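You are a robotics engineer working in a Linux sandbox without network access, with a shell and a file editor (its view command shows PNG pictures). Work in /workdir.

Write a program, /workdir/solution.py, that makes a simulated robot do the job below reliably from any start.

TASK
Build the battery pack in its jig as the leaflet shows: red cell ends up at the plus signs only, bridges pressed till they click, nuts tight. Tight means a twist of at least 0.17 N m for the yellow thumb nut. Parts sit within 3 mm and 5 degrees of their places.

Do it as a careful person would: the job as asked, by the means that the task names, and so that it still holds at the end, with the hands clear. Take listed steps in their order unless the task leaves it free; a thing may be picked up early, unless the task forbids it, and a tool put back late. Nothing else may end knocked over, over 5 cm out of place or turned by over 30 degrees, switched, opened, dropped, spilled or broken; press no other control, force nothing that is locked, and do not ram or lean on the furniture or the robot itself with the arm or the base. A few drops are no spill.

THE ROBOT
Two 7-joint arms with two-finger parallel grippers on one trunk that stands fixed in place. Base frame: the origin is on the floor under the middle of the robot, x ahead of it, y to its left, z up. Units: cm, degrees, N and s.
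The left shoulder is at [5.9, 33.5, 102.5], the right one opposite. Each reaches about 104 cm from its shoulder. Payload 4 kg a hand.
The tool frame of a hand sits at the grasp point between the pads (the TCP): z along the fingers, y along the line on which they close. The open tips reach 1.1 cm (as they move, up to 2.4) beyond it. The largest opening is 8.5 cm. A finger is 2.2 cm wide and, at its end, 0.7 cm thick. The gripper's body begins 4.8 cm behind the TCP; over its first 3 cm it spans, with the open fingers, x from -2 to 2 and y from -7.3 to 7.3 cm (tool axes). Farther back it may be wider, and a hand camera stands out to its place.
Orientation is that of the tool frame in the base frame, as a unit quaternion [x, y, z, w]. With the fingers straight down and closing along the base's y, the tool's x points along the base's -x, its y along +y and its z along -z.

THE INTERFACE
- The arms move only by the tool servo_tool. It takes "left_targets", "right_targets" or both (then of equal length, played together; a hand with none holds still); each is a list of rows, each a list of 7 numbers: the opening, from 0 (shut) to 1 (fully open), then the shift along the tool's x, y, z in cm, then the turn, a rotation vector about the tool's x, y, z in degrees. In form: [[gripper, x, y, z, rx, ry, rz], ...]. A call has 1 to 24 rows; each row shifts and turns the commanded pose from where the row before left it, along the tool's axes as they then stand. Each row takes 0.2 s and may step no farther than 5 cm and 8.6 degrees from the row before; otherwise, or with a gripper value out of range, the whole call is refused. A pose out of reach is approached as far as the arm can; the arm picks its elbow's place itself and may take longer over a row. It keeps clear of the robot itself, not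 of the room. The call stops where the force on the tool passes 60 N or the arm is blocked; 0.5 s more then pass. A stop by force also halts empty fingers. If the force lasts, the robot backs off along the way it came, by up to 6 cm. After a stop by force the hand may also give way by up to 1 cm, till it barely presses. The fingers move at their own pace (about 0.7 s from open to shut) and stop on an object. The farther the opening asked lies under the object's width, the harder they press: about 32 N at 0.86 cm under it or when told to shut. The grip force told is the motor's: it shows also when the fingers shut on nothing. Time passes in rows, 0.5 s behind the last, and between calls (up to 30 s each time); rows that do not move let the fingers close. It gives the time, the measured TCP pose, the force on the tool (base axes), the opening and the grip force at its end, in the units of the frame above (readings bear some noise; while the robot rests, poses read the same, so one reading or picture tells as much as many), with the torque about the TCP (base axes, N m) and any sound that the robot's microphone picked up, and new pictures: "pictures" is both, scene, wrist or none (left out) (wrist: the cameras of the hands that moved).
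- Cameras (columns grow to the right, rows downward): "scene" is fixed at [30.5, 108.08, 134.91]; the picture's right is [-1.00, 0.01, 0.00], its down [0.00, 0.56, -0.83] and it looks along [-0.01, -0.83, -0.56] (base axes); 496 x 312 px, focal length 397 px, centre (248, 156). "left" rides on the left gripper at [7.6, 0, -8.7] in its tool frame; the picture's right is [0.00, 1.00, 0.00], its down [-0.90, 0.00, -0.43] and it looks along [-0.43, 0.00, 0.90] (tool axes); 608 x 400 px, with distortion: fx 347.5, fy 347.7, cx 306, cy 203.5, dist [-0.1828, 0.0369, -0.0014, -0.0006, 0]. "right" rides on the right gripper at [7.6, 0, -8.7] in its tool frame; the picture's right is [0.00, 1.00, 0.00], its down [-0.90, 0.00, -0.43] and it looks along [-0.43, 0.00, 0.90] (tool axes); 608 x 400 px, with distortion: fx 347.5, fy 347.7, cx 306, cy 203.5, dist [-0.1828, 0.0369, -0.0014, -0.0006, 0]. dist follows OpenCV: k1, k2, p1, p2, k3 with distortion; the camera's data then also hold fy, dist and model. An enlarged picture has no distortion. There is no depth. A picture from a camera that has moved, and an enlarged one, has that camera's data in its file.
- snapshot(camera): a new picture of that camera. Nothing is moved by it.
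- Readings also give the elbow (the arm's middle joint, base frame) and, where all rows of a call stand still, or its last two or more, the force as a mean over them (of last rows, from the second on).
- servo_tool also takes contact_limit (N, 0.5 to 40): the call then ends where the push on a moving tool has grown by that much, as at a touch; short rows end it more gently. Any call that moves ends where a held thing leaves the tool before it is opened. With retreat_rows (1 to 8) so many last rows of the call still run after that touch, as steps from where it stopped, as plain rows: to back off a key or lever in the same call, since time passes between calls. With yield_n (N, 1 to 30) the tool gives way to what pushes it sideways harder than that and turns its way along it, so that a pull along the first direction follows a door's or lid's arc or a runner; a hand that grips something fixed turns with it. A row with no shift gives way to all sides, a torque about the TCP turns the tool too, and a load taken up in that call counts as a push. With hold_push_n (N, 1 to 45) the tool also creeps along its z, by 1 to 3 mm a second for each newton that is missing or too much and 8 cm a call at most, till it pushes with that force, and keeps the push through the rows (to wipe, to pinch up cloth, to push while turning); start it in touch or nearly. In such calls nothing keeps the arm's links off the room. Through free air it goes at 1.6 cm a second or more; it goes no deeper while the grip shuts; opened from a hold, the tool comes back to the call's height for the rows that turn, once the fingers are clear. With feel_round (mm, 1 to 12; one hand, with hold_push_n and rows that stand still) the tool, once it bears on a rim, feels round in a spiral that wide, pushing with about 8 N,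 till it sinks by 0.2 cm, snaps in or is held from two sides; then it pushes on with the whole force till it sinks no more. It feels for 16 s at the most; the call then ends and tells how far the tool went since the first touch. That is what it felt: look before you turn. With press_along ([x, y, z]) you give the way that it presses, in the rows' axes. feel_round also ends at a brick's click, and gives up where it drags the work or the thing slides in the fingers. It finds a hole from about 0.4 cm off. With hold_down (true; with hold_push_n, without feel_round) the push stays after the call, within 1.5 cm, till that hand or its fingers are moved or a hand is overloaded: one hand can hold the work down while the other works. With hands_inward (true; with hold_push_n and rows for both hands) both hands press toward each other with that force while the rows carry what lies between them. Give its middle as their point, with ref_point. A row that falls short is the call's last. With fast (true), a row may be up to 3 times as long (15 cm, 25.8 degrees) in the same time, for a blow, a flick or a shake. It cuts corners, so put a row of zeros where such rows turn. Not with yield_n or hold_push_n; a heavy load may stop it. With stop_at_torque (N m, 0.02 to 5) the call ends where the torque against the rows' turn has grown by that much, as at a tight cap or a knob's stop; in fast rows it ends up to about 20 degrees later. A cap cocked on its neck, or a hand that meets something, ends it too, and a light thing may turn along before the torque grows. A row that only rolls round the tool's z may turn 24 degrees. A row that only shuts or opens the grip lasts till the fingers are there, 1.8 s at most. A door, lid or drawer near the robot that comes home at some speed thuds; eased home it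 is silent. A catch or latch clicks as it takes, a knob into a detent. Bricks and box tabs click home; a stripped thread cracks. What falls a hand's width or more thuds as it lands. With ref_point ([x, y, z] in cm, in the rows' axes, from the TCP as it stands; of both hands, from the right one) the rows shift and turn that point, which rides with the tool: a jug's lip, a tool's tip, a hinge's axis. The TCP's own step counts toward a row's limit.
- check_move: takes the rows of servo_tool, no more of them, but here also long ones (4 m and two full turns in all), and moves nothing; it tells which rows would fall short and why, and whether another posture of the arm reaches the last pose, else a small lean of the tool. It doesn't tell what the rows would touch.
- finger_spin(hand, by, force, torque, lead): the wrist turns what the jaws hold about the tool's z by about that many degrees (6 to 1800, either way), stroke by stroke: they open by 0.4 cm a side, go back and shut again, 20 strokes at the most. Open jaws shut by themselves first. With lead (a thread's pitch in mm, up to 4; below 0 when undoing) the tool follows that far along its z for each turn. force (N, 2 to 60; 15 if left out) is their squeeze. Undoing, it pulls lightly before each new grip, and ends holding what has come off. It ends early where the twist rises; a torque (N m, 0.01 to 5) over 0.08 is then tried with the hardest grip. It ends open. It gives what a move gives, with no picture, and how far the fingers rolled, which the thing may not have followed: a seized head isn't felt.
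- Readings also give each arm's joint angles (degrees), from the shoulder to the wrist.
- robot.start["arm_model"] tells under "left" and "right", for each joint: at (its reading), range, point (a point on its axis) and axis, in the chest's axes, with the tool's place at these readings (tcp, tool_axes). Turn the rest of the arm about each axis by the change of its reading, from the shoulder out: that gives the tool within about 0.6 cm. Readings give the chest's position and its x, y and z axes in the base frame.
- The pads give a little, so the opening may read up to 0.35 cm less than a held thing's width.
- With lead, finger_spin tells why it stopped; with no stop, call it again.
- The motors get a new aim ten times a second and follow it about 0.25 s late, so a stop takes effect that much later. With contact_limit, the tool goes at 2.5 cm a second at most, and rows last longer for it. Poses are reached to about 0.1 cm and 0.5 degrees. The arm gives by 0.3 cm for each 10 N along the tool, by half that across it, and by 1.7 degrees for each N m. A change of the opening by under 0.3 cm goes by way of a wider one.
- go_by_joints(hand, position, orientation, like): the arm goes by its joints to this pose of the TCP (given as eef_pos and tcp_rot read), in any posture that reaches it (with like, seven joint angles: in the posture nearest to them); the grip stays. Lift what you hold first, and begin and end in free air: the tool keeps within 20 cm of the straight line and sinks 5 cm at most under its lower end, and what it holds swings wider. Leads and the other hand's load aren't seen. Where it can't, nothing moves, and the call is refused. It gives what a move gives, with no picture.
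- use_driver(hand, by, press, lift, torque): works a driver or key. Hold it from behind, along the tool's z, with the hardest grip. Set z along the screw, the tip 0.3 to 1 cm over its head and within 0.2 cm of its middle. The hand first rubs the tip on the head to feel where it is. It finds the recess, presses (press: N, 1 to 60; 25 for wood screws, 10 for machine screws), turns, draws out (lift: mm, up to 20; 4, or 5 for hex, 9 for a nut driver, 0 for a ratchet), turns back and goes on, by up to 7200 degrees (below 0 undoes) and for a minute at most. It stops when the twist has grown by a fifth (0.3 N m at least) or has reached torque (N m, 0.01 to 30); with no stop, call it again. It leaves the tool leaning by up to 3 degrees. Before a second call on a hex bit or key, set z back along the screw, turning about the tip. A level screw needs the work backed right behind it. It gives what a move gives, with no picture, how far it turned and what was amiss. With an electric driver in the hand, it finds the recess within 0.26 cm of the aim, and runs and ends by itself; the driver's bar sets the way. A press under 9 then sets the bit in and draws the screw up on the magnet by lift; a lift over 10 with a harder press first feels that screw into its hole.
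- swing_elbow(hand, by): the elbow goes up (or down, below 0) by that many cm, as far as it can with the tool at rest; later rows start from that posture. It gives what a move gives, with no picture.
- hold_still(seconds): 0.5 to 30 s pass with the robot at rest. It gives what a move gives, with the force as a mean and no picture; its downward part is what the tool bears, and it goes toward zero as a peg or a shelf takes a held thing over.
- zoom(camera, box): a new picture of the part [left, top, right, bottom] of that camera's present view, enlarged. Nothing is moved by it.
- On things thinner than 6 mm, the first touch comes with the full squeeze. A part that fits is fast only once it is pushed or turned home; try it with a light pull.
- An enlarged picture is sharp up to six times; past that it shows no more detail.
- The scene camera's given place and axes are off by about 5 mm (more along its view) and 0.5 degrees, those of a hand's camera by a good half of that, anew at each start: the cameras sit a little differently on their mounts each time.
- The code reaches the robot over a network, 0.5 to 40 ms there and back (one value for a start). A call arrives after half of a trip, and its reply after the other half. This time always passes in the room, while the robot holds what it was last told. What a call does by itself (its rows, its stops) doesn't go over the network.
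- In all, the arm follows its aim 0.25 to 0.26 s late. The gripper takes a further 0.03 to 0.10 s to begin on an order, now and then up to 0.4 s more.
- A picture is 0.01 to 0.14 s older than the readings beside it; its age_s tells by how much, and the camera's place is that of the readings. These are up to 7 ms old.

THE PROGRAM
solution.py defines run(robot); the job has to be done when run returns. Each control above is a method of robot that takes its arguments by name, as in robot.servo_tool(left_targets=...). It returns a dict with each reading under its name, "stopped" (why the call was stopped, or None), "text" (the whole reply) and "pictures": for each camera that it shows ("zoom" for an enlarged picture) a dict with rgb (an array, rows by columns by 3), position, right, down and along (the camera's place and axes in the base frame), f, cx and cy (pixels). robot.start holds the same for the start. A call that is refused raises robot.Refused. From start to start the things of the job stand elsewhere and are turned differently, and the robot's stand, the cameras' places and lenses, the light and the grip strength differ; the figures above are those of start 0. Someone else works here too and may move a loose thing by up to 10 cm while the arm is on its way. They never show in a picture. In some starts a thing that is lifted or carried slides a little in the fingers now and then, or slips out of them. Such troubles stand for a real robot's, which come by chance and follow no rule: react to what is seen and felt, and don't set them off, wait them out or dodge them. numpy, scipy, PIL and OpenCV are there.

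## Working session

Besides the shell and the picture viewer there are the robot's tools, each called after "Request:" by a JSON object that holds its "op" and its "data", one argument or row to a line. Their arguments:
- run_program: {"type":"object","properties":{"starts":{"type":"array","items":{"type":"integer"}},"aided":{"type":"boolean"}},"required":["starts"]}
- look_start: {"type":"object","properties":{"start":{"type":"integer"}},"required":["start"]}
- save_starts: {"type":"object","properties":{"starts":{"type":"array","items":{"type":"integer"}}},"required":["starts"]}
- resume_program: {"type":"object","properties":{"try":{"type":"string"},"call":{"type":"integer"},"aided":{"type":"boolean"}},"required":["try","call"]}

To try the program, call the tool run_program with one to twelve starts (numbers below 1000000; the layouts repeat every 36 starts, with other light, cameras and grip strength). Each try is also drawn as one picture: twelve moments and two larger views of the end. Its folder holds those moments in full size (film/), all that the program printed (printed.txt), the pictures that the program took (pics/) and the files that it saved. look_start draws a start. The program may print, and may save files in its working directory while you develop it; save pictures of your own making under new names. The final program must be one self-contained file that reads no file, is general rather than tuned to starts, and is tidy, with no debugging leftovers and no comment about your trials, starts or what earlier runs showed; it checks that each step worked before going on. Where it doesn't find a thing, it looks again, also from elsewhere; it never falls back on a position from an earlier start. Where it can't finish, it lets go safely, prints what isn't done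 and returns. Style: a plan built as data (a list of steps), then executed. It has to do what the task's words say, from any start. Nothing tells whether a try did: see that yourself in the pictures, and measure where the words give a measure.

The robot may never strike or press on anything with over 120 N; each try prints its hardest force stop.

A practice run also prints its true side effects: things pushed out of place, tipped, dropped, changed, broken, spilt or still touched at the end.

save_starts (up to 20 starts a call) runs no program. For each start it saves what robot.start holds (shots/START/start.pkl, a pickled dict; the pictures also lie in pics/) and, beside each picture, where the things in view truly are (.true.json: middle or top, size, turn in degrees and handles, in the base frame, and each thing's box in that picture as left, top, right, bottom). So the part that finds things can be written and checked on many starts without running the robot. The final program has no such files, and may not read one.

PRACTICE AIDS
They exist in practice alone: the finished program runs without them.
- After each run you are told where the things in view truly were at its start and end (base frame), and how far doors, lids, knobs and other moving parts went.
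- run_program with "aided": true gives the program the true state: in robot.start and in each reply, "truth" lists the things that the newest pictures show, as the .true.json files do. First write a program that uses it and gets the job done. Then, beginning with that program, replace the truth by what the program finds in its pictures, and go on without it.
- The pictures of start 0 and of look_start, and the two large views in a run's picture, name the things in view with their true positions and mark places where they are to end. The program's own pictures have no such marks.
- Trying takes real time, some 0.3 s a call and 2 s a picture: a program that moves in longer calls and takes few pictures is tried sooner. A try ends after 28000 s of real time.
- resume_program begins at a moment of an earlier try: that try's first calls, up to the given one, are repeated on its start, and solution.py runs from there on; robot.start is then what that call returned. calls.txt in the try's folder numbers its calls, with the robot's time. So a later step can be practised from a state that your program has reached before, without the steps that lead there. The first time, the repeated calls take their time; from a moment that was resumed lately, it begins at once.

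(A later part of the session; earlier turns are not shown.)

```bash
cd /workdir && cat src/30_arm.py src/32_hand.py
```

```text
# ---------------------------------------------------------------- the arms

MAX_GAP = 8.5
ROW_CM, ROW_DEG, ROLL_DEG, MAX_ROWS = 4.5, 8.3, 23.0, 24
CARRYING_PACE = 0.6
FOLDED_REACH, LEAST_SHOULDER_ANGLE = 29.0, 11.0
ELBOW_DRIFT, OFF_THE_OTHER_ARM = 11.0, 22.0
PARK_JOINTS = [-46, 16, 0, 80, 0, 84, 0]
CAMERA_AT = np.array([7.6, 0.0, -8.7])
CAMERA_LOOKS = unit([-0.43, 0.0, 0.90])


class Arm:
    """One arm: what it can reach, and its moves as rows for the servo."""

    def __init__(self, robot, side):
        self.robot, self.side = robot, side
        self.readings = dict(robot.start)
        self.model = model = robot.start["arm_model"][side]
        self.chest = chest = pose(robot.start["chest position"], np.array(robot.start["chest axes"]).T)
        joints = apply(chest, model["point"])
        self.shoulder = np.array([*joints[0, :2], joints[1, 2]])
        self.upper = np.linalg.norm(joints[3] - joints[1])
        self.fore = np.linalg.norm(joints[5] - joints[3])
        self.hand = np.linalg.norm(apply(chest, model["tcp"]) - joints[5])
        self.span = self.upper + self.fore - 0.6
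        self.bend_limit = model["range"][5][1] - 4.0
        self.roll_sign = np.sign(np.dot(model["axis"][6], model["tool_axes"][2]))
        self.aim = self.tool
        self.opening = min(self.gap, MAX_GAP)
        self.camera_error = np.zeros(6)
        self.base = self.mat_colour = None
        self.load = None
        self.outward = np.sign(self.shoulder[1])
        self.park = pose((35, 64 * self.outward, 108), tool_turn(226 * self.outward))

    def read(self, name):
        return self.readings[f"{self.side}_{name}"]

    @property
    def tool(self):
        return pose(self.read("eef_pos"), Rotation.from_quat(self.read("tcp_rot")).as_matrix())

    @property
    def gap(self):
        return self.read("finger_gap")

    def wrist(self, T):
        return T[:3, 3] - self.hand * T[:3, 2]

    def elbow(self, T):
        """The elbow's highest place for this pose of the tool."""
        line = self.wrist(T) - self.shoulder
        length = np.clip(np.linalg.norm(line), 12.0, self.upper + self.fore - 1e-3)
        along = (self.upper ** 2 - self.fore ** 2 + length ** 2) / (2 * length)
        line = unit(line)
        return self.shoulder + along * line + math.sqrt(self.upper ** 2 - along ** 2) * unit(UP - line[2] * line)

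    def roll(self, T):
        """The last joint's angle about the tool's z: 0 with the camera away from the elbow."""
        forearm = T[:3, :3].T @ (self.wrist(T) - self.elbow(T))
        return -heading(forearm)

    def overreach(self, T):
        """How far the wrist is too far out from the shoulder, and how far too near to it or over it."""
        x, y, z = self.wrist(T) - self.shoulder
        elbow = self.upper * bearing(90 - LEAST_SHOULDER_ANGLE)
        farthest, folded, overhead = np.sqrt(np.maximum(
            [self.span ** 2 - z ** 2, FOLDED_REACH ** 2 - z ** 2, self.fore ** 2 - (z - elbow[1]) ** 2], 0))
        return math.hypot(x, y) - farthest, max(folded, elbow[0] + overhead) - math.hypot(x, y)

    def reaches(self, T, spare=0.0, roll_limit=152.0):
        wrist = self.wrist(T)
        too_far = np.linalg.norm(wrist - self.shoulder) > self.span - spare + 1e-6
        crowded = min(gap_xy(wrist * (1, -1, 1), own) for own in (self.shoulder, self.park[:3, 3])) < OFF_THE_OTHER_ARM
        if too_far or crowded or self.overreach(T)[1] > 0.5 - 2 * min(spare, 0):
            return False
        bend = angle_between(wrist - self.elbow(T), T[:3, 2])
        return 8.0 < bend < self.bend_limit and abs(self.roll(T)) < roll_limit

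    def way_to(self, T, start=None):
        """A rough measure of the way between two poses: 1 for half a metre, or for a third of a turn."""
        start = self.aim if start is None else start
        return gap_xy(T[:3, 3], start[:3, 3]) / 50 + abs(self.roll(T) - self.roll(start)) / 120

    def within_reach(self, T):
        """T, moved level toward the shoulder or away from it as far as the arm asks for."""
        far, near = np.maximum(self.overreach(T), 0)
        return shifted(T, (near - far) * unit((self.wrist(T) - self.shoulder) * (1, 1, 0)))

    def split(self, T):
        """A pose as wrist place, lean and yaw, the yaw counted from the last joint's end stop."""
        lean = swing(-UP, T[:3, 2])
        yaw = heading((rot(-lean) @ T[:3, :3] @ FINGERS_DOWN)[:, 0])
        wrist = self.wrist(T)
        stop = heading(wrist - self.shoulder)
        if T is self.aim:
            expected = 180.0 - self.roll_sign * self.read("joint angles")[6]
        else:
            expected = 180.0 - self.roll(T)
        return np.array([*wrist, *lean, stop + expected + wrap(yaw - stop - expected)])

    def join(self, state):
        R = rot(state[3:6]) @ tool_turn(state[6])
        return pose(state[:3] + self.hand * R[:, 2], R)

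    def route(self, corners):
        """Poses a row apart through the corners; the wrist goes straight and never winds up."""
        states, pace = [self.split(T) for T in corners], CARRYING_PACE if self.load else 1.0
        legs = []
        for a, b in zip(states, states[1:]):
            way = max(np.linalg.norm(self.join(b)[:3, 3] - self.join(a)[:3, 3]) / ROW_CM,
                      np.linalg.norm((b - a)[:3]) / (1.5 * ROW_CM))
            legs.append((a, b, way / pace, np.linalg.norm((b - a)[3:]) / ROW_DEG))
        poses = []
        for a, b, way, turn in legs:
            rows = max(way, turn)
            if rows < 0.01:
                continue
            ease = min(0.5 / rows, 0.5) if way > 0.4 else 0.0
            shares = np.linspace(ease / 2, 1 - ease / 2, math.ceil(rows) + 1)
            poses += [self.within_reach(self.join(a + s * (b - a))) for s in shares if 0 < s < 1] + [self.join(b)]
        return poses

    def rows(self, poses, gap):
        rows, last = [], self.aim
        for T in poses:
            step = inverse(last) @ T
            turn = rotvec(step[:3, :3])
            rolls = np.abs(step[:3, 3]).max() < 1e-6 and np.abs(turn[:2]).max() < 1e-6
            count = max(1, math.ceil(np.linalg.norm(step[:3, 3]) / (ROW_CM + 0.4)),
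                        math.ceil(np.linalg.norm(turn) / (ROLL_DEG if rolls else ROW_DEG + 0.25)))
            for i in range(count):
                shift = rot(-turn * i / count) @ step[:3, 3] / count
                rows.append([round(float(v), 5) + 0.0 for v in (gap / MAX_GAP, *shift, *(turn / count))])
            last = T
        return rows

    def note(self, reply):
        self.readings.update(reply)
        return reply

    def follow(self, poses, gap=None, **options):
        """Go through the poses. Gives the last reply, with all that was heard in its text."""
        self.opening = self.opening if gap is None else gap
        rows, texts = self.rows(poses, self.opening), []
        for first in range(0, len(rows), MAX_ROWS):
            reply = self.note(self.robot.servo_tool(
                **{f"{self.side}_targets": rows[first:first + MAX_ROWS]}, **options))
            texts.append(reply["text"])
            if reply["stopped"]:
                break
        reply["text"] = "\n".join(texts)
        if "is now the measured one" in reply["text"] or "out of reach" in reply["text"]:
            self.aim = self.tool
        elif reply["stopped"] or "hold_push_n" in options:
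            nearest = min(poses, key=lambda T: np.linalg.norm(T[:3] - self.tool[:3]))
            self.aim = self.tool if "stop_at_torque" in options else pose(self.tool[:3, 3], nearest[:3, :3])
        else:
            self.aim = between(poses[-1], self.tool, 0.7)
        if self.load and self.opening == 0 and ("left the tool" in reply["text"] or self.gap < 0.8):
            shape, self.load = self.load.shape, None
            raise Dropped(shape, self.tool[:3, 3])
        return reply

    def go(self, *corners, gap=None):
        reply = self.follow(self.route([self.aim, *corners]) or corners[-1:], gap)
        miss = np.linalg.norm((self.tool - corners[-1])[:3, 3])
        if reply["stopped"] or miss > 2 or turn_between(self.tool, corners[-1]) > 5:
            raise FellShort(self, corners[-1], reply["stopped"] or "out of reach")

    def slide(self, T, step=1.5, **options):
        return self.follow(line(self.aim, T, step), **options)

    def tool_at(self, angles):
        """The tool's pose at these joint angles."""
        T = pose(self.model["tcp"], np.transpose(self.model["tool_axes"]))
        for joint in reversed(range(len(angles))):
            at, axis, point = (np.array(self.model[name][joint]) for name in ("at", "axis", "point"))
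            T = turned(T, axis * (angles[joint] - at), point)
        return self.chest @ T

    def by_joints(self, T, **posture):
        self.note(self.robot.go_by_joints(hand=self.side, position=T[:3, 3].tolist(),
                                          orientation=Rotation.from_matrix(T[:3, :3]).as_quat().tolist(), **posture))
        self.aim = self.tool

    def unwind(self):
        """Rise, go to the parking place by the joints, and there turn them step by step into the usual posture."""
        self.slide(self.within_reach(shifted(self.aim, UP * max((self.park - self.aim)[2, 3], 0))), 4.0)
        try:
            self.by_joints(self.park, like=PARK_JOINTS)
        except self.robot.Refused:
            self.by_joints(self.park)
            for angles in np.linspace(self.read("joint angles"), PARK_JOINTS, 7)[1:]:
                self.by_joints(self.tool_at(angles), like=angles.tolist())

    def keep_posture(self):
        """Unwind a shoulder or wrist that has flipped over, and swing a drifted elbow back up."""
        _, shoulder, _, _, _, wrist, _ = self.read("joint angles")
        with suppress(self.robot.Refused):
            if min(shoulder, wrist) < 0:
                self.unwind()
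            elif np.linalg.norm(self.read("elbow") - self.elbow(self.tool)) > ELBOW_DRIFT:
                self.note(self.robot.swing_elbow(hand=self.side, by=30))
                self.aim = self.tool

    def grip(self, gap):
        return self.follow([self.aim], gap)

    def hold(self, T):
        """Note that the load is at this pose; the pads keep it in their middle."""
        self.load.pose = inverse(self.tool) @ T
        self.load.pose[1, 3] = 0.0

    def viewpoint(self, target, yaw, distance, pitch=0.0):
        """The tool's pose from which the hand's camera has the target in its middle."""
        R = tool_turn(yaw, pitch)
        return pose(target - R @ (CAMERA_AT + distance * CAMERA_LOOKS), R)

# ---------------------------------------------------------------- the room that a hand takes

PAD_HALF, FOREARM_RADIUS, FAR = 1.1, 5.5, 3.0
# from and to along the tool's x, y and z: palm, body, sensor box, camera, wrist module, wrist
HAND_BODY = [(-2, 2, -3, 3, -9, -4.8), (-3.8, 3.8, -4, 4, -17, -9.3), (-5.3, -3.3, -1.9, 1.9, -12.4, -8.3),
             (3.8, 10.2, -1.7, 1.7, -12, -8.2), (3.8, 8.3, -4.6, 4.6, -17.5, -14.3), (-4.4, 4.4, -4.4, 4.4, -36, -17)]


def tip_reach(gap):
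    """How far the finger tips stand beyond the TCP at this opening."""
    return math.sqrt(5.715 ** 2 - (gap / 2 - 0.55) ** 2) - 3.29


def finger_blocks(gap):
    h, tip = gap / 2, tip_reach(gap)
    links = [(PAD_HALF, h, h + 0.75, tip - 3.8, tip), (PAD_HALF, h, h + 1.35, tip - 3.8, tip - 0.8),
             (1.8, h - 0.1, h + 3.3, tip - 5.5, tip - 3.8),
             (2.0, 0.8, max(h + 3.2, h / 4 + 5.2), tip - 7.5, tip - 5.5), (2.0, 0.0, h / 4 + 6.3, -9.5, tip - 7.5)]
    return np.array([(-x, x, *sorted((s * near, s * far)), back, front)
                     for x, near, far, back, front in links for s in (1, -1)]).reshape(-1, 3, 2)


def block_distances(T, blocks, points, level):
    """How far each block, given in the axes of T, is from the nearest point, and how far from the table."""
    middles, halves = blocks.mean(2), (blocks[..., 1] - blocks[..., 0]) / 2
    local = apply(inverse(T), points)
    local = local[((local > blocks[..., 0].min(0) - FAR) & (local < blocks[..., 1].max(0) + FAR)).all(1)]
    beyond = np.abs(local[:, None] - middles) - halves
    distances = np.linalg.norm(beyond.clip(0), axis=2) + beyond.max(2, initial=-math.inf).clip(None, 0)
    return distances.min(0, initial=FAR), apply(T, middles)[:, 2] - halves @ np.abs(T[2, :3]) - level


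class Room:
    """The free room on the bench, for a hand and what it holds; one part may be left out."""

    def __init__(self, bench, but=None):
        self.points, self.level = bench.obstacles(but), bench.level
        self.tall = self.points[self.points[:, 2] > self.level + POST_TIP + 1]

    def round_hand(self, T, gap):
        return block_distances(T, np.vstack([finger_blocks(gap), np.reshape(HAND_BODY, (-1, 3, 2))]),
                               self.points, self.level)

    def round_part(self, shape, T, table=True):
        block = np.array(shape.size)[None, :, None] * (-0.5, 0.5)
        return float(np.min(block_distances(T, block, self.points, self.level)[:1 + table]))

    def round_forearm(self, arm, T):
        wrist = arm.wrist(T)
        line, points = arm.elbow(T) - wrist, self.tall - wrist
        along = np.clip(points @ line / (line @ line), 0, 1)
        return np.linalg.norm(points - along[:, None] * line, axis=1).min(initial=math.inf) - FOREARM_RADIUS

    def on_the_way(self, arm, T, gap):
        """The least room round the hand, the forearm and the load at this pose."""
        least = min(np.min(self.round_hand(T, gap)), self.round_forearm(arm, T))
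        return min(least, self.round_part(arm.load.shape, T @ arm.load.pose)) if arm.load else least
```

```bash
cd /workdir && cat src/70_looking.py src/80_building.py
```

```text
# ---------------------------------------------------------------- getting about and looking

TABLE_GUESS, SETTLING_TIME = 74.2, 0.5
OVERVIEWS = ((38, 22, 120), (42, 45, 120), (52, 10, 118), (27, 8, 120))
# the hand's turn from the outward direction, its outward lean, its distance, and how far aside it looks
BASE_VIEWS = ((60, 0, 34, 7), (115, 26, 27, -6), (180, 4, 29, 5), (245, 26, 34, -8), (300, 0, 27, 6))
CRUISING_HEIGHTS, CARRYING_HEIGHTS = (8.0, 12.5, 17.0, 23.0, 30.0), (3.2, 5.0)


class Looker:
    """Moves the hands through free air and learns the bench from their cameras."""

    def __init__(self, robot):
        self.robot = robot
        self.arms = [Arm(robot, side) for side in ("right", "left")]
        self.bench = None

    def picture(self, arm):
        arm.note(self.robot.hold_still(seconds=SETTLING_TIME))
        view = View(self.robot.snapshot(camera=arm.side)["pictures"][arm.side], arm.camera_error, arm.mat_colour)
        arm.mat_colour = view.mat
        if not arm.load:
            for block in finger_blocks(arm.gap):
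                view.hidden |= view.cover(apply(arm.tool, grid(*block)), 3)
        return view

    def look(self, arm):
        return self.bench.observe(self.picture(arm))

    def raised(self, arm, room, T, gap, height):
        """T, lifted till the hand and its load are that high over the table."""
        lowest = room.round_hand(T, gap)[1].min()
        if arm.load:
            lowest = min(lowest, apply(T, arm.load.surface())[:, 2].min() - room.level)
        return arm.within_reach(shifted(T, UP * max(height - lowest, 0)))

    def travel(self, arm, goal, gap=None):
        """Go to a pose by the lowest way that clears everything. The other hand makes room first."""
        for other in self.arms:
            if other is not arm and np.linalg.norm(other.aim[:3, 3] - other.park[:3, 3]) > 5 and goal is not arm.park:
                self.travel(other, other.park)
        if not arm.load:
            arm.keep_posture()
        room, width = Room(self.bench), max(arm.gap, gap or 0)
        ends = min(room.on_the_way(arm, T, width) for T in (arm.aim, goal))

        def spare(corners, wanted):
            route = [corners[0], *arm.route(corners)]
            poses = [T for A, B in zip(route, route[1:]) for T in line(A, B, 1.6, 9)]
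            return min((room.on_the_way(arm, T, width) - wanted - 0.5 * (not arm.reaches(T, -0.3, 175)) for T in poses),
                       default=0.0)

        best = -math.inf, None
        for height in CARRYING_HEIGHTS * bool(arm.load) + CRUISING_HEIGHTS:
            up, over = (self.raised(arm, room, T, width, height) for T in (arm.aim, goal))
            least = min(spare([up, over], 1.5), *(spare(leg, min(ends, 0.6) - 0.15)
                                                  for leg in ([arm.aim, up], [over, goal])))
            best = max(best, (least, (up, over, goal)), key=lambda way: way[0])
            if least >= 0:
                break
        if best[0] < -1.0:
            raise Trouble(f"no free way for the {arm.side} hand")
        arm.go(*best[1], gap=gap)

    def view_of(self, arm, target, turn, lean, distance, aside=0.0):
        """A pose in reach and in free air from which the hand's camera sees the target, or None."""
        outward, room = heading(target - arm.shoulder), Room(self.bench)
        upright_view = arm.viewpoint(target + aside * bearing(outward + turn + 90), outward + turn, distance)
        too_near = arm.overreach(upright_view)[1] > 0
        for degrees in range(0, -30, -4) if too_near and not lean else (*range(lean, 62, 4), -lean, -0.7 * lean):
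            T = turned(upright_view, -degrees * bearing(outward + 90), target)
            if (arm.reaches(T, 1.0, 140) and room.on_the_way(arm, T, MAX_GAP) > 2.5
                    and room.round_hand(T, MAX_GAP)[1].min() > CRUISING_HEIGHTS[0]):
                return T
        return None

    def find_base(self):
        """Look down on the table from high up till the base is found and its signs are read."""
        views, places = [], grid(np.arange(20, 100, BASE_REST.step), np.arange(-60, 70, BASE_REST.step), TABLE_GUESS)
        surroundings = Probe(ring(12.5, 0, 16), ("mat",), 0.4)
        for x, y, z in OVERVIEWS:
            for arm in self.arms:
                arm.go(arm.within_reach(pose((x, y * arm.outward, z), tool_turn(20 * arm.outward))))
                views.append(self.picture(arm))
                if arm is self.arms[0]:
                    arm.go(arm.park)
            on_mat = places[agreement(views, surroundings, places[:, None] + surroundings.points) > 0.9]
            for _, guess in spot(views, BASE_REST, on_mat, 0.4)[:2]:
                self.bench = Bench(guess)
                self.bench.find_leaflet(views + [View(self.robot.start["pictures"]["scene"])])
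                T = self.view_of(arm, guess[:3, 3] + UP * SIGN_Z, BASE_VIEWS[0][0] * arm.outward, 0, 36)
                if T is not None:
                    self.travel(arm, T)
                    base = match_signs(self.picture(arm), guess)
                    if base is not None:
                        self.bench.base = base
                        return list(zip(self.arms * len(OVERVIEWS), views))
                    self.travel(arm, arm.park)
            arm.go(arm.park)
        raise Trouble("the base was not found")

    def read_signs(self, arm):
        """Look at the base from several sides. Gives the views, and what they show of its signs."""
        views, sightings = [], []
        for shift in (0, 25):
            for turn, lean, distance, aside in BASE_VIEWS:
                target = self.bench.base[:3, 3] + UP * SIGN_Z
                T = self.view_of(arm, target, (turn + shift) * arm.outward, lean, distance, aside)
                if T is None:
                    continue
                self.travel(arm, T)
                views.append(self.picture(arm))
                base = match_signs(views[-1], self.bench.base)
                if base is not None and turn_between(base, self.bench.base) < 20:
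                    numbers, pixels = sign_middles(views[-1], base)
                    if len(numbers) > 4:
                        sightings.append((views[-1], numbers, pixels))
            if len(sightings) > 3:
                break
        if len(sightings) < 3:
            raise Trouble(f"the {arm.side} camera can't read the signs on the base")
        return [(arm, view) for view in views], sightings

    def survey(self):
        """Measure the base together with the cameras' mounts, then find the leaflet and the loose parts."""
        views, sightings = self.find_base(), []
        for arm in reversed(self.arms):
            more, signs = self.read_signs(arm)
            views, sightings = more + views, [signs, *sightings]
        for arm, found in zip(self.arms, adjust(self.bench.base, sightings)):
            arm.base, arm.camera_error = found
        self.bench.base = between(self.arms[0].base, self.arms[1].base, 0.5)
        for arm, view in views:
            view.correct(arm.camera_error)
        self.bench.find_leaflet([view for _, view in views])
        for _, view in views:
            self.bench.observe(view)

    def view_at(self, place, turns, distance):
        """A picture of a place from the first of these sides that a hand can get to, or None."""
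        arms = sorted(self.arms, key=lambda arm: gap_xy(place, arm.shoulder) + 0.3 * gap_xy(place, arm.aim[:3, 3]))
        for arm, turn in itertools.product(arms, turns):
            T = self.view_of(arm, place, turn, 0, distance)
            if T is not None:
                self.travel(arm, T, MAX_GAP)
                return self.picture(arm)
        return None

    def views_round(self, place):
        """Close pictures of a place from up to four sides."""
        for turns in ((75, 100, 50), (150, 130, 170), (215, 235, 195), (290, 265, 310)):
            view = self.view_at(place, turns, 25)
            if view:
                yield view

    def tour(self, near):
        """Pictures of the whole bench, first round a given place."""
        places = apply(self.bench.base, [(0, 0, 0), *(r * bearing(a + r) for r in (20, 38) for a in range(0, 360, 60))])
        if near is not None:
            places = [(*near[:2], self.bench.level), *sorted(places, key=lambda place: gap_xy(place, near))]
        for turns, distance in (((180, 120, 240, 70, 290), 36), ((70, 290, 120, 240, 180), 27)):
            for place in map(np.array, places):
                view = self.view_at(place, turns, distance)
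                if view:
                    yield view

    def examine(self, shape, place):
        """The part near a place, however it lies, measured from several sides; or None."""
        seen = []
        for view in self.views_round(place):
            off = {patch: np.linalg.norm(patch.middle - view.project(place)) / view.scale(place)
                   for patch in self.bench.unexplained(view, shape)}
            seen += [patch for patch in off if off[patch] == min(off.values()) < 5 + max(shape.size) / 4]
        eyes = [patch.view.eye - place for patch in seen]
        if any(angle_between(a, b) > 12 for a, b in itertools.combinations(eyes, 2)):
            T, merit = fit_anyhow(shape, seen)
            if merit > 0.35:
                return Part(shape, T, 10.0)
        return None

    def hunt(self, shape, near=None):
        """Look over the bench till a missing part of this shape is found. True if it is."""
        bench, examined = self.bench, []
        for view in self.tour(near):
            known = list(bench.loose)
            new = [part for part in bench.observe(view) if part.shape is shape and part not in known]
            bench.loose = [part for part in bench.loose if part not in new]
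            clues = [(part.place, part) for part in new] + [
                (view.ground(patch.middle, bench.level + 1.5)[0], None) for patch in bench.unexplained(view, shape)]
            for place, spotted in clues:
                fresh = all(gap_xy(place, old) > 3 for old in examined)
                if fresh and gap_xy(place, bench.base[:3, 3]) < WORK_RADIUS + 10:
                    examined.append(place)
                    part = self.examine(shape, place) or spotted
                    if part:
                        bench.loose = [old for old in bench.loose if old.shape is RACK or not old.overlaps(part)]
                        bench.loose.append(part)
                        return True
        return False

# ---------------------------------------------------------------- taking and fitting parts

ATTEMPTS = 8


def pad_depth(shape, T):
    """How far the tool must back off for its tips to be clear of a part that it holds from above."""
    return (shape.size[2] / 2 - shape.grip_z) / max(-T[2, 2], 0.6) + 1.0


def pad_frame(tool):
    """Axes between the pads: y along the line on which they close, z up."""
    return flat(*apply(tool, (0, 0, 1.5)), heading(tool[:3, 1]) - 90)


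class Builder(Looker):
    """Carries out the steps of the plan, checking each."""

    def __init__(self, robot):
        super().__init__(robot)
        self.chooser = self.way = None

    def prepare(self):
        self.survey()
        self.chooser = Chooser(self.bench, self.arms)

    def stock(self, step, near):
        """Find any missing parts for a step. Gives them in the order of choice: fallen, right way up, upside down."""
        for _ in range(self.bench.lacks(step.shape)):
            self.hunt(step.shape, near)
        parts = self.bench.all_of(step.shape)
        if not parts:
            raise Trouble(f"no {step.shape.name} is to be found")
        fallen = [part for part in parts if self.bench.askew(part)]
        ready = [part for part in parts if part not in fallen and (part.pose[2, 2] > 0) == step.red_up]
        return [choice for choice in (fallen, ready) if choice] or [parts]

    def follow_part(self, way):
        """Look at the part again and move the grip with it; false if it is gone or no longer fit to take so."""
        before = way.part.pose
        if way.part not in self.look(way.arm):
            self.bench.loose = [part for part in self.bench.loose if part is not way.part]
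            self.chooser.shunned.append((way.arm, way.take))
            return False
        way.take = way.part.pose @ inverse(before) @ way.take
        effort = self.chooser.effort(way.arm, Room(self.bench, way.part), way.take, way.gap, 2.5, slack=0.4)
        still_there = gap_xy(before[:3, 3], way.part.place) < 1.5 and turn_between(before, way.part.pose) < 20
        return still_there and effort < math.inf

    def approach(self, step):
        """Bring an open hand just over a part for this step. Gives the transfer that is to follow."""
        way = None
        for _ in range(8):
            stock, seat = self.stock(step, way and way.part.place), step.seat(self.bench.base)
            way = next(filter(None, (self.chooser.transfer(parts, seat) for parts in stock)), None)
            if not way:
                self.bench.loose.remove(stock[0][0])
                self.hunt(step.shape, stock[0][0].place)
                raise Trouble(f"no hand can get at the {step.shape.name}")
            arm, depth = way.arm, pad_depth(way.part.shape, way.take)
            self.chooser.shunned.append((arm, way.take))
            hover = self.raised(arm, Room(self.bench), backed_off(way.take, depth + 4), way.gap, 5.0)
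            self.travel(arm, hover, way.gap)
            self.chooser.shunned.pop()
            if self.follow_part(way):
                if arm.slide(backed_off(way.take, depth), contact_limit=6)["stopped"]:
                    raise Trouble(f"the hand met something on its way to the {way.part.shape.name}")
                if self.follow_part(way):
                    return way
        raise Trouble(f"the {step.shape.name} is never where it was seen")

    def take(self, way):
        arm, part = way.arm, way.part
        self.chooser.shunned.append((arm, way.take))
        arm.slide(backed_off(way.take, pad_depth(part.shape, way.take) - 0.6), 0.4)
        arm.slide(way.take, 0.4, contact_limit=4)
        miss = (inverse(arm.tool) @ way.take)[:3, 3]
        if np.linalg.norm(miss) > 0.45:
            raise Trouble(f"the fingers can't get round the {part.shape.name}")
        arm.grip(0)
        if not -0.5 < arm.gap - way.width < 0.6:
            arm.grip(way.gap)
            raise Trouble(f"the fingers missed the {part.shape.name}")
        self.chooser.shunned.pop()
        self.bench.loose.remove(part)
        arm.load = Part(part.shape, pose(miss * (1, 0, 1)) @ inverse(way.grip))
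        arm.follow(line(arm.aim, shifted(arm.aim, UP * 2.5), 1.0))

    def check_grip(self, arm):
        """See whether the load has slid down or turned in the fingers."""
        view, shape, T = self.picture(arm), arm.load.shape, arm.tool @ arm.load.pose
        slid, edges = fit_edges([view], shape, shifted(T, -UP * 0.8), (0, 0.15, 1.3, 0, 0, 0), pad_frame(arm.tool))
        turned_too, more = fit_edges([view], shape, slid, (0.4, 0.15, 0.4, 0, 12, 0), pad_frame(arm.tool))
        if edges < 0.62 and more > edges + 0.15:
            arm.hold(turned_too)
        elif edges > 0.4 and abs(slid[2, 3] - T[2, 3]) > 0.25:
            arm.hold(slid)

    def put(self, way, seat):
        """Carry the load to its seat and guide it home. Gives the pose that it was meant to have."""
        arm, shape = way.arm, way.part.shape
        goal = self.chooser.put(Room(self.bench), way, seat)[1]

        def tool_at(height):
            return shifted(goal, UP * height) @ inverse(arm.load.pose)

        def height():
            return (arm.tool @ arm.load.pose - goal)[2, 3]

        self.travel(arm, arm.within_reach(tool_at(seat.depth + 2.0)))
        for _ in range(3):
            self.check_grip(arm)
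            arm.slide(tool_at(seat.depth + 0.8), 0.5, contact_limit=4)
            arm.slide(tool_at(seat.depth + 0.3), 0.3, contact_limit=4)
            heard = arm.slide(tool_at(-0.8 if seat.on_pack else -1.6), 0.25, contact_limit=4)["text"]
            if not seat.on_pack:
                return goal
            down = list(-arm.aim[2, :3])
            if height() > 0.35:
                heard += arm.follow([arm.aim] * 3, hold_push_n=8, feel_round=3, press_along=down)["text"]
            clicks = shape is BRIDGE
            if clicks and height() < 0.6 and "heard: snap" not in heard:
                heard += arm.follow([arm.aim] * 6, hold_push_n=15, press_along=down)["text"]
            if "heard: snap" in heard if clicks else height() < 0.35:
                return goal
            arm.slide(tool_at(seat.depth + 1.0), 0.7)
        raise Trouble(f"the {shape.name} won't go home")

    def let_go(self, arm, shape):
        arm.load = None
        arm.grip(arm.gap + RELEASE_BY + 0.15)
        arm.slide(backed_off(arm.tool, pad_depth(shape, arm.tool)), 1.0)

    def shows_seated(self, view, step):
        """Whether the picture shows the part at its seat, the right way up."""
        shape, T = step.shape, step.seat(self.bench.base).pose
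        length, width, height = shape.size
        T, edges = fit_edges([view], shape, T, (0.3, 0.3, 0.6 if shape is NUT else 0.3, 0, 0, 0),
                             floor=self.bench.level + SIGN_Z + 0.3)
        face = ring(0.33 * width, 0) if shape.round else border(length - 0.5, width - 0.7, 0, 0.5)
        seen, coloured = view.test(apply(T, face) + UP * height / 2, shape.colours[-1:])
        return edges > 0.68 and seen.mean() > 0.4 and (coloured.sum() > 0.15 * seen.sum()) == step.red_up

    def seated(self, step, *views):
        """Whether the part is seen at its seat, in these pictures or else from other sides."""
        views = itertools.chain(views, self.views_round(step.seat(self.bench.base).pose[:3, 3]))
        return any(self.shows_seated(view, step) for view in views)

    def fit(self, step):
        """Bring a part to its seat, by way of resting places if need be, and see that it stays there."""
        for _ in range(6):
            self.way = way = self.approach(step)
            self.take(way)
            goal = self.put(way, step.seat(way.arm.base) if way.seat.on_pack else way.seat)
            self.let_go(way.arm, way.part.shape)
            if way.seat.on_pack:
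                self.bench.fitted.append(Part(step.shape, goal))
                if not self.seated(step, self.picture(way.arm)):
                    self.bench.fitted.pop()
                    raise Dropped(step.shape, goal[:3, 3], "did not stay in its place")
                return
            self.bench.loose.append(Part(way.part.shape, goal, 5.0))
        raise Trouble(f"the {step.shape.name} can't be brought to the pack")

    def set_aside(self, way):
        """Put the load down on a free place, or else back where it was."""
        room, shape = Room(self.bench), way.part.shape
        rests = itertools.islice(self.chooser.rests_for(room, way.part, resting(shape, way.seat.pose)), 600)
        ways = (replace(way, cost=self.chooser.put(room, way, rest)[0], seat=rest) for rest in rests)
        best = cheapest(itertools.islice((way for way in ways if way.cost < math.inf), 40))
        goal = self.put(way, best.seat if best else Seat(way.take @ inverse(way.grip), RACK.size[2]))
        self.let_go(way.arm, shape)
        self.bench.loose.append(Part(shape, goal, 5.0))

    def recover(self, trouble):
        """Get the hands empty and into free air, and look for whatever has fallen."""
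        for arm in self.arms:
            if arm.load:
                arm.slide(shifted(arm.aim, UP * 2.5), 1.0)
            elif arm.aim[2, 3] < TABLE_GUESS + 20:
                arm.grip(min(max(arm.gap, arm.opening) + RELEASE_BY * (arm.opening < arm.gap), MAX_GAP))
                arm.slide(arm.within_reach(shifted(backed_off(arm.aim, 3), UP * 3)), 2.0)
            if isinstance(trouble, FellShort) and trouble.arm is arm:
                if self.chooser:
                    self.chooser.shunned.append((arm, trouble.goal))
                arm.unwind()
            if arm.load:
                self.set_aside(self.way)
        if isinstance(trouble, Dropped):
            self.robot.hold_still(seconds=2)
            self.hunt(trouble.shape, trouble.place)

    def withdraw(self):
        """Let go of everything and take both hands away."""
        self.recover(None)
        for arm in self.arms if self.bench else ():
            self.travel(arm, arm.park)
```

```bash
cd /workdir && cat src/50_bench.py src/15_parts.py src/90_plan.py; ls runs/034_start157 | head -40
```

```text
# ---------------------------------------------------------------- what is where on the bench

WORK_RADIUS = 52.0
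MAP_SIZE = 130, 180
MAP = grid(np.arange(MAP_SIZE[0]), np.arange(MAP_SIZE[1]) - 90, 0)
LEAFLET_SURFACE = np.vstack([board(np.linspace(-21, 21, 29), np.linspace(0, 29.7, 21)),
                             *(grid(np.linspace(-21, 21, 15), 13.5 + 5.9 * s, 26.5 * (1 - s))
                               for s in np.linspace(0, 1, 10))])
POST_SURFACE = np.vstack([circle(0.5 if z < SLEEVE_TOP else 0.3, z, x, 8)[:, :3]
                          for x in POSTS for z in np.arange(POST_TIP, SIGN_Z, -0.4)])


@dataclass(eq=False)
class Part:
    """A thing and its pose; sharpness is the pixels to a centimetre at which that was measured."""
    shape: Shape
    pose: np.ndarray
    sharpness: float = 0.0

    @property
    def place(self):
        return self.pose[:3, 3]

    def surface(self):
        return apply(self.pose, self.shape.surface)

    def update(self, seen):
        self.pose = min((seen.pose @ spin for spin in self.shape.spins), key=lambda T: turn_between(T, self.pose))
        self.sharpness = seen.sharpness

    def in_view(self, view):
        return view.shows(view.project(self.surface())).mean()

    def overlaps(self, other):
        inner = apply(inverse(self.pose), other.place + 0.6 * (other.surface() - other.place))
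        return (np.abs(inner) < np.array(self.shape.size) / 2).all(1).any()

    def gap_to(self, other):
        return np.linalg.norm(self.surface()[:, None] - other.surface(), axis=2).min()

    def stands_on(self, point, margin=0.0):
        """Whether the point lies over or under this upright thing."""
        return (np.abs(apply(inverse(self.pose), point)[:2]) < np.array(self.shape.size[:2]) / 2 + margin).all()


class Bench:
    """The base, the leaflet, the loose parts and the fitted ones, as last seen."""

    def __init__(self, base):
        self.base = base
        self.leaflet = None
        self.loose, self.fitted = [], []
        self.mat_seen = np.zeros(len(MAP), bool)

    @property
    def level(self):
        return self.base[2, 3]

    def all_of(self, shape):
        return [part for part in self.loose if part.shape is shape]

    def lacks(self, shape):
        return shape.count - sum(part.shape is shape for part in self.loose + self.fitted)

    def askew(self, part):
        """Whether it lies in some other way than standing on the table or in the rack."""
        return abs(part.pose[2, 2]) < 0.995 or part.place[2] - part.shape.size[2] / 2 > self.level + RACK_FLOOR + 0.3

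    def on_mat(self, points):
        index = np.rint(points[:, :2] - MAP[0, :2]).astype(int)
        return self.mat_seen.reshape(MAP_SIZE)[tuple(index.clip(0, np.array(MAP_SIZE) - 1).T)].all()

    def jig(self):
        return Part(JIG, self.base @ pose(UP * JIG.size[2] / 2))

    def obstacles(self, but=None):
        """Points on everything that a hand must keep off."""
        parts = [self.jig(), Part(BASE, self.base @ pose(UP * SIGN_Z / 2)), *self.loose, *self.fitted]
        points = [apply(self.base, POST_SURFACE), *(part.surface() for part in parts if part is not but)]
        return np.vstack(points if self.leaflet is None else [*points, apply(self.leaflet, LEAFLET_SURFACE)])

    def find_leaflet(self, views):
        if self.leaflet is None:
            steps = np.arange(-36, 37, LEAFLET_REST.step)
            found = spot(views, LEAFLET_REST, self.base[:3, 3] + grid(steps, steps, 0), 0.25)
            self.leaflet = found[0][1] if found else None
        if self.leaflet is not None:
            steps = np.arange(-3, 3.1, 0.4)
            found = spot(views, LEAFLET_REST, self.leaflet[:3, 3] + grid(steps, steps, 0), 0.25,
                         heading(self.leaflet[:3, 0]) + np.arange(-5, 5.1, 1.0))
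            self.leaflet = found[0][1] if found else self.leaflet

    def measure(self, view, shape, guess, slack):
        """The part near a guess, fitted to its edges, and the share of them that is found."""
        under = flat(*guess[:2, 3], self.level, heading(guess[:3, 0]))
        round_it = apply(under, border(*np.add(shape.size[:2], 1), 0, 0.5))
        wood, mat = (view.test(round_it, (colour,))[1].sum() for colour in ("wood", "mat"))
        racked = shape is CELL and upright(guess) and any(rack.stands_on(guess[:3, 3]) for rack in self.all_of(RACK))
        foot = self.level + (RACK_FLOOR if racked else -MAT_THICKNESS * (wood > 4 * mat + 3))
        level = squared(guess)
        drop = level[2, 3] - shape.extent(level)[2] / 2 - foot
        if abs(drop) < 0.45 and turn_between(level, guess) < 5:
            guess = shifted(level, -UP * drop)
        floor = self.level + RACK.size[2] + 0.3 if racked else -math.inf
        turn = 0.0 if shape.round and abs(guess[2, 2]) > 0.995 else math.degrees(2 * slack / max(shape.size))
        T, edges = fit_edges([view], shape, guess, (slack, slack, 0, 0, 0, turn), floor=floor)
        return Part(shape, T, view.scale(T[:3, 3]) * edges * Part(shape, T).in_view(view)), edges

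    def sightings(self, view, shapes):
        """The loose parts of these shapes in a picture; no two of them claim the same pixels."""
        def mistaken(new):
            own = view.cover(new.surface()) & view.mask(new.shape.colours)
            return (own & fitted).sum() > 0.3 * own.sum()

        fitted = np.any([view.hidden] + [view.cover(part.surface(), 1)
                                         for part in self.fitted if part.shape in shapes], 0)
        candidates = [(1.0, *self.measure(view, part.shape, part.pose, max(0.4, 3 / part.sharpness)))
                      for part in self.loose if part.shape in shapes and part.in_view(view) > 0.4]
        for rest in (rest for rest in RESTS if rest.shape in shapes):
            places = likely_places(view, rest, self.level, self.base[:3, 3], WORK_RADIUS)
            for score, spotted in spot([view], rest, places)[:3 * rest.shape.count]:
                part, edges = self.measure(view, rest.shape, spotted @ pose(UP * rest.height, rest.turn), 0.6)
                if (edges > 0.65 and part.in_view(view) > 0.93 and not self.jig().stands_on(part.place)
                        and not mistaken(part)):
                    candidates.append((0.8 + 0.2 * score, part, edges))
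        found, claimed = [], np.zeros_like(view.hidden)
        for _, part, edges in sorted(candidates, key=lambda c: -c[0] * c[2]):
            covered = view.cover(part.surface()) & ~view.hidden
            if edges > 0.52 and claimed[covered].mean() < 0.6 and (
                    edges > 0.7 or view.mask(part.shape.colours)[covered].mean() > 0.25):
                found.append(part)
                claimed |= covered
        return found

    def vanished(self, view, part):
        """Whether the picture shows the bare table where the part should be."""
        inner = part.place + 0.7 * (part.surface() - part.place)
        (seen, bare), (_, own) = view.test(inner, TABLE), view.test(inner, part.shape.colours)
        return view.scale(part.place) > 6 and seen.mean() > 0.6 and (bare.sum() - 3 * own.sum()) > 0.65 * seen.sum()

    def hide_leaflet(self, view):
        """Leave the leaflet's drawings out of a picture, but not the parts that stand before them."""
        if self.leaflet is not None:
            covered = view.cover(apply(self.leaflet, LEAFLET_SURFACE))
            for part in self.loose:
                if (apply(inverse(self.leaflet), (view.eye, part.place)) @ LEAFLET_SLANT[:, 2] > 0).all():
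                    covered &= ~view.cover(part.surface(), 2)
            view.hidden |= covered

    def unexplained(self, view, shape):
        """The patches of a shape's colours that no known thing accounts for."""
        self.hide_leaflet(view)
        for part in self.loose + self.fitted:
            if part.shape.colours == shape.colours:
                view.hidden |= view.cover(part.surface(), 2)
        return list(patches(view, shape, self.level))

    def observe(self, view):
        """Bring the loose parts up to date with a picture. Gives those that it shows."""
        self.hide_leaflet(view)
        self.mat_seen |= view.test(MAP + UP * self.level, ("mat",))[1]
        shown = []
        for alike in ((RACK, SPACER), (HOOD,), (CELL,), (BRIDGE,), (NUT,)):
            wanted = [shape for shape in alike if sum(part.shape is shape for part in self.fitted) < shape.count]
            for new in self.sightings(view, wanted):
                rivals = [part for part in self.loose if part.shape in alike and part not in shown
                          and new.overlaps(part)]
                known = next((part for part in rivals if part.shape is new.shape), None)
                if known is None:
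                    self.loose.append(new)
                elif new.sharpness > 0.8 * known.sharpness or gap_xy(known.place, new.place) > 6 / new.sharpness:
                    known.update(new)
                self.loose = [part for part in self.loose if part is known or part not in rivals]
                shown.append(known or new)
        self.loose = [part for part in self.loose if part in shown or not self.vanished(view, part)]
        return shown

# ---------------------------------------------------------------- the things, as measured

PITCH = 2.3
POCKETS = PITCH * (np.arange(6) - 2.5)
POSTS = np.array([-7.9, 7.9])
RACK_HOLES = 2.8 * (np.arange(6) - 2.5)
PLUS = np.arange(6) % 2 == 0
SIGN_Y, SIGN_Z = 1.55, 3.65
POST_TIP, SLEEVE_TOP, RACK_FLOOR, MAT_THICKNESS = 10.9, 7.0, 0.4, 0.2


def circle(radius, z, x=0.0, count=24):
    """Points on a level circle, each with its outward direction."""
    out = np.array([bearing(360 * (i + 0.5) / count) for i in range(count)])
    return np.hstack([out * radius + (x, 0, z), out])


def rectangle(length, width, z, step=0.4):
    """Points on a level rectangle, each with its outward direction."""
    def spread(size):
        count = max(round(size / step), 2)
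        return (np.arange(count) + 0.5) * size / count - size / 2
    return np.array([(x, s * width / 2, z, 0, s, 0) for s in (-1, 1) for x in spread(length)]
                    + [(s * length / 2, y, z, s, 0, 0) for s in (-1, 1) for y in spread(width)])


def grid(*axes):
    return np.array(list(itertools.product(*map(np.atleast_1d, axes))), float)


@dataclass(eq=False)
class Shape:
    """A kind of thing. Its axes sit in its middle, z up as it stands; a cell's z points to its red end."""
    name: str
    size: tuple
    colours: tuple
    count: int = 1
    round: bool = False
    body: tuple = None       # the heights between which its outline holds
    marks: tuple = ()        # holes and prints on its end faces
    grip_z: float = 0.0      # how far down the pads come
    side: tuple = None       # the turn that lays it on its side or stands it on end

    def extent(self, turn):
        """Its size along the table's axes when it is turned so."""
        return np.abs(turn[:3, :3]) @ self.size

    def rim(self, z, step=0.4):
        length, width, _ = self.size
        return circle(width / 2, z, count=round(7 / step)) if self.round else rectangle(length, width, z, step)

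    @cached_property
    def spins(self):
        """The turns about its z that leave it looking the same."""
        return [flat(0, 0, 0, yaw) for yaw in (range(0, 360, 15) if self.round else (0, 180))]

    @cached_property
    def corners(self):
        """Points whose hull is its outline from any side."""
        x, y, _ = np.array(self.size) / 2
        low, high = self.body
        body = [circle(y, z)[:, :3] if self.round else grid((-x, x), (-y, y), z) for z in (low, high)]
        return np.vstack(body + [mark[::2, :3] for mark in self.marks if not low <= mark[0, 2] <= high])

    @cached_property
    def surface(self):
        length, width, height = self.size
        step = 0.45 if length < 9 else 0.7
        top = grid(np.arange(step - length / 2, length / 2 - step / 2, step), (-width / 5, width / 5), height / 2)
        levels = np.linspace(-height / 2, height / 2, math.ceil(height / step) + 1)
        return np.vstack([top, *(self.rim(z, step)[:, :3] for z in levels)])


def holes(radius, z, places):
    return tuple(circle(radius, z, x) for x in places)


CELL = Shape("cell", (1.78, 1.78, 6.5), ("purple", "red"), 6, True, (-3.21, 3.15),
             (circle(0.37, 3.25), circle(0.69, -3.25)), 1.2, (0, 90, 0))
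SPACER = Shape("spacer", (18.0, 4.0, 1.0), ("pale",), 1, False, (-0.5, 0.5),
               holes(0.96, 0.5, POCKETS) + holes(0.34, 0.5, POSTS), -0.25, (0, 90, 0))
BRIDGE = Shape("bridge", (4.25, 1.94, 1.5), ("orange",), 3, False, (-0.34, 0.63),
               (rectangle(3.0, 0.56, 0.75, 0.3), *holes(0.72, -0.65, (-1.15, 1.15))), -0.1, (90, 0, 0))
HOOD = Shape("hood", (17.94, 3.97, 1.8), ("teal",), 1, False, (-0.87, 0.9),
             (*holes(0.31, 0.9, POSTS), *holes(0.48, -0.87, POSTS), rectangle(14.0, 2.35, -0.87)), -0.45, (0, 90, 0))
NUT = Shape("nut", (2.21, 2.21, 1.4), ("yellow",), 2, True, (-0.34, 0.7),
            (circle(0.3, 0.7), circle(0.3, -0.7), circle(0.7, -0.7)), -0.35, (0, 90, 0))
RACK = Shape("rack", (17.4, 4.0, 2.0), ("pale",), 1, False, (-1.0, 1.0), holes(1.02, 1.0, RACK_HOLES))
BASE = Shape("base", (18.0, 4.0, SIGN_Z), ("dark",))
JIG = Shape("jig", (21.0, 6.6, 2.2), ("wood",))

# ---------------------------------------------------------------- the plan, as the leaflet gives it

@dataclass
class Step:
    """One thing to do with a part: where along the base, how high its foot ends, and from what height it is guided."""
    words: str
    action: object
    shape: Shape
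    x: float
    foot: float
    entry: float
    red_up: bool = True

    def seat(self, base):
        turn = np.eye(3) if self.red_up else END_OVER_END
        return Seat(base @ pose((self.x, 0, self.foot + self.shape.size[2] / 2), turn), self.entry - self.foot, True)


PLAN = [
    *(Step(f"cell, red end up, at plus sign {n}", Fitter.fit, CELL, x, 1.1, SIGN_Z)
      for n, x in enumerate(POCKETS[PLUS], 1)),
    *(Step(f"cell, red end down, at minus sign {n}", Fitter.fit, CELL, x, 1.1, SIGN_Z, red_up=False)
      for n, x in enumerate(POCKETS[~PLUS], 1)),
    Step("spacer over the cells", Fitter.fit, SPACER, 0.0, SLEEVE_TOP, POST_TIP),
    *(Step(f"bridge {n} clicked in", Fitter.fit, BRIDGE, x, 7.65, 8.4)
      for n, x in enumerate(POCKETS.reshape(3, 2).mean(1), 1)),
    Step("hood over the bridges", Fitter.fit, HOOD, 0.0, 8.0, POST_TIP),
    *(Step(f"thumb nut {n} on and tight", Fitter.screw_down, NUT, x, NUT_HOME, POST_TIP)
      for n, x in enumerate(POSTS, 1)),
]


def persist(fitter, action, *arguments):
    """Do something; after each trouble, set things straight and try again. True once it is done."""
    trouble = None
    for _ in range(ATTEMPTS):
        try:
            if trouble:
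                fitter.recover(trouble)
            action(fitter, *arguments)
            return True
        except (Trouble, fitter.robot.Refused) as error:
            trouble = error
            print(f"Trouble: {trouble}.")
    return False


def run(robot):
    fitter = Fitter(robot)
    left = list(PLAN)
    if persist(fitter, Fitter.prepare):
        while left and persist(fitter, left[0].action, left[0]):
            left.pop(0)
    persist(fitter, Fitter.withdraw)
    print("Not done: " + "; ".join(step.words for step in left) + "." if left else "The pack is built.")
calls.txt
film
film.png
log.txt
pic_003.pkl
pic_008.pkl
pic_011.pkl
pic_014.pkl
pic_017.pkl
pic_020.pkl
pic_023.pkl
pic_026.pkl
pic_031.pkl
pic_034.pkl
pic_037.pkl
pic_040.pkl
pic_043.pkl
pic_047.pkl
pic_050.pkl
pic_057.pkl
pic_064.pkl
pic_067.pkl
pic_070.pkl
pic_081.pkl
pic_084.pkl
pic_087.pkl
pic_090.pkl
pic_093.pkl
pic_096.pkl
pic_099.pkl
pic_106.pkl
pic_113.pkl
pic_116.pkl
pic_119.pkl
pic_126.pkl
pic_133.pkl
pic_136.pkl
pic_139.pkl
pic_146.pkl
pic_153.pkl
```

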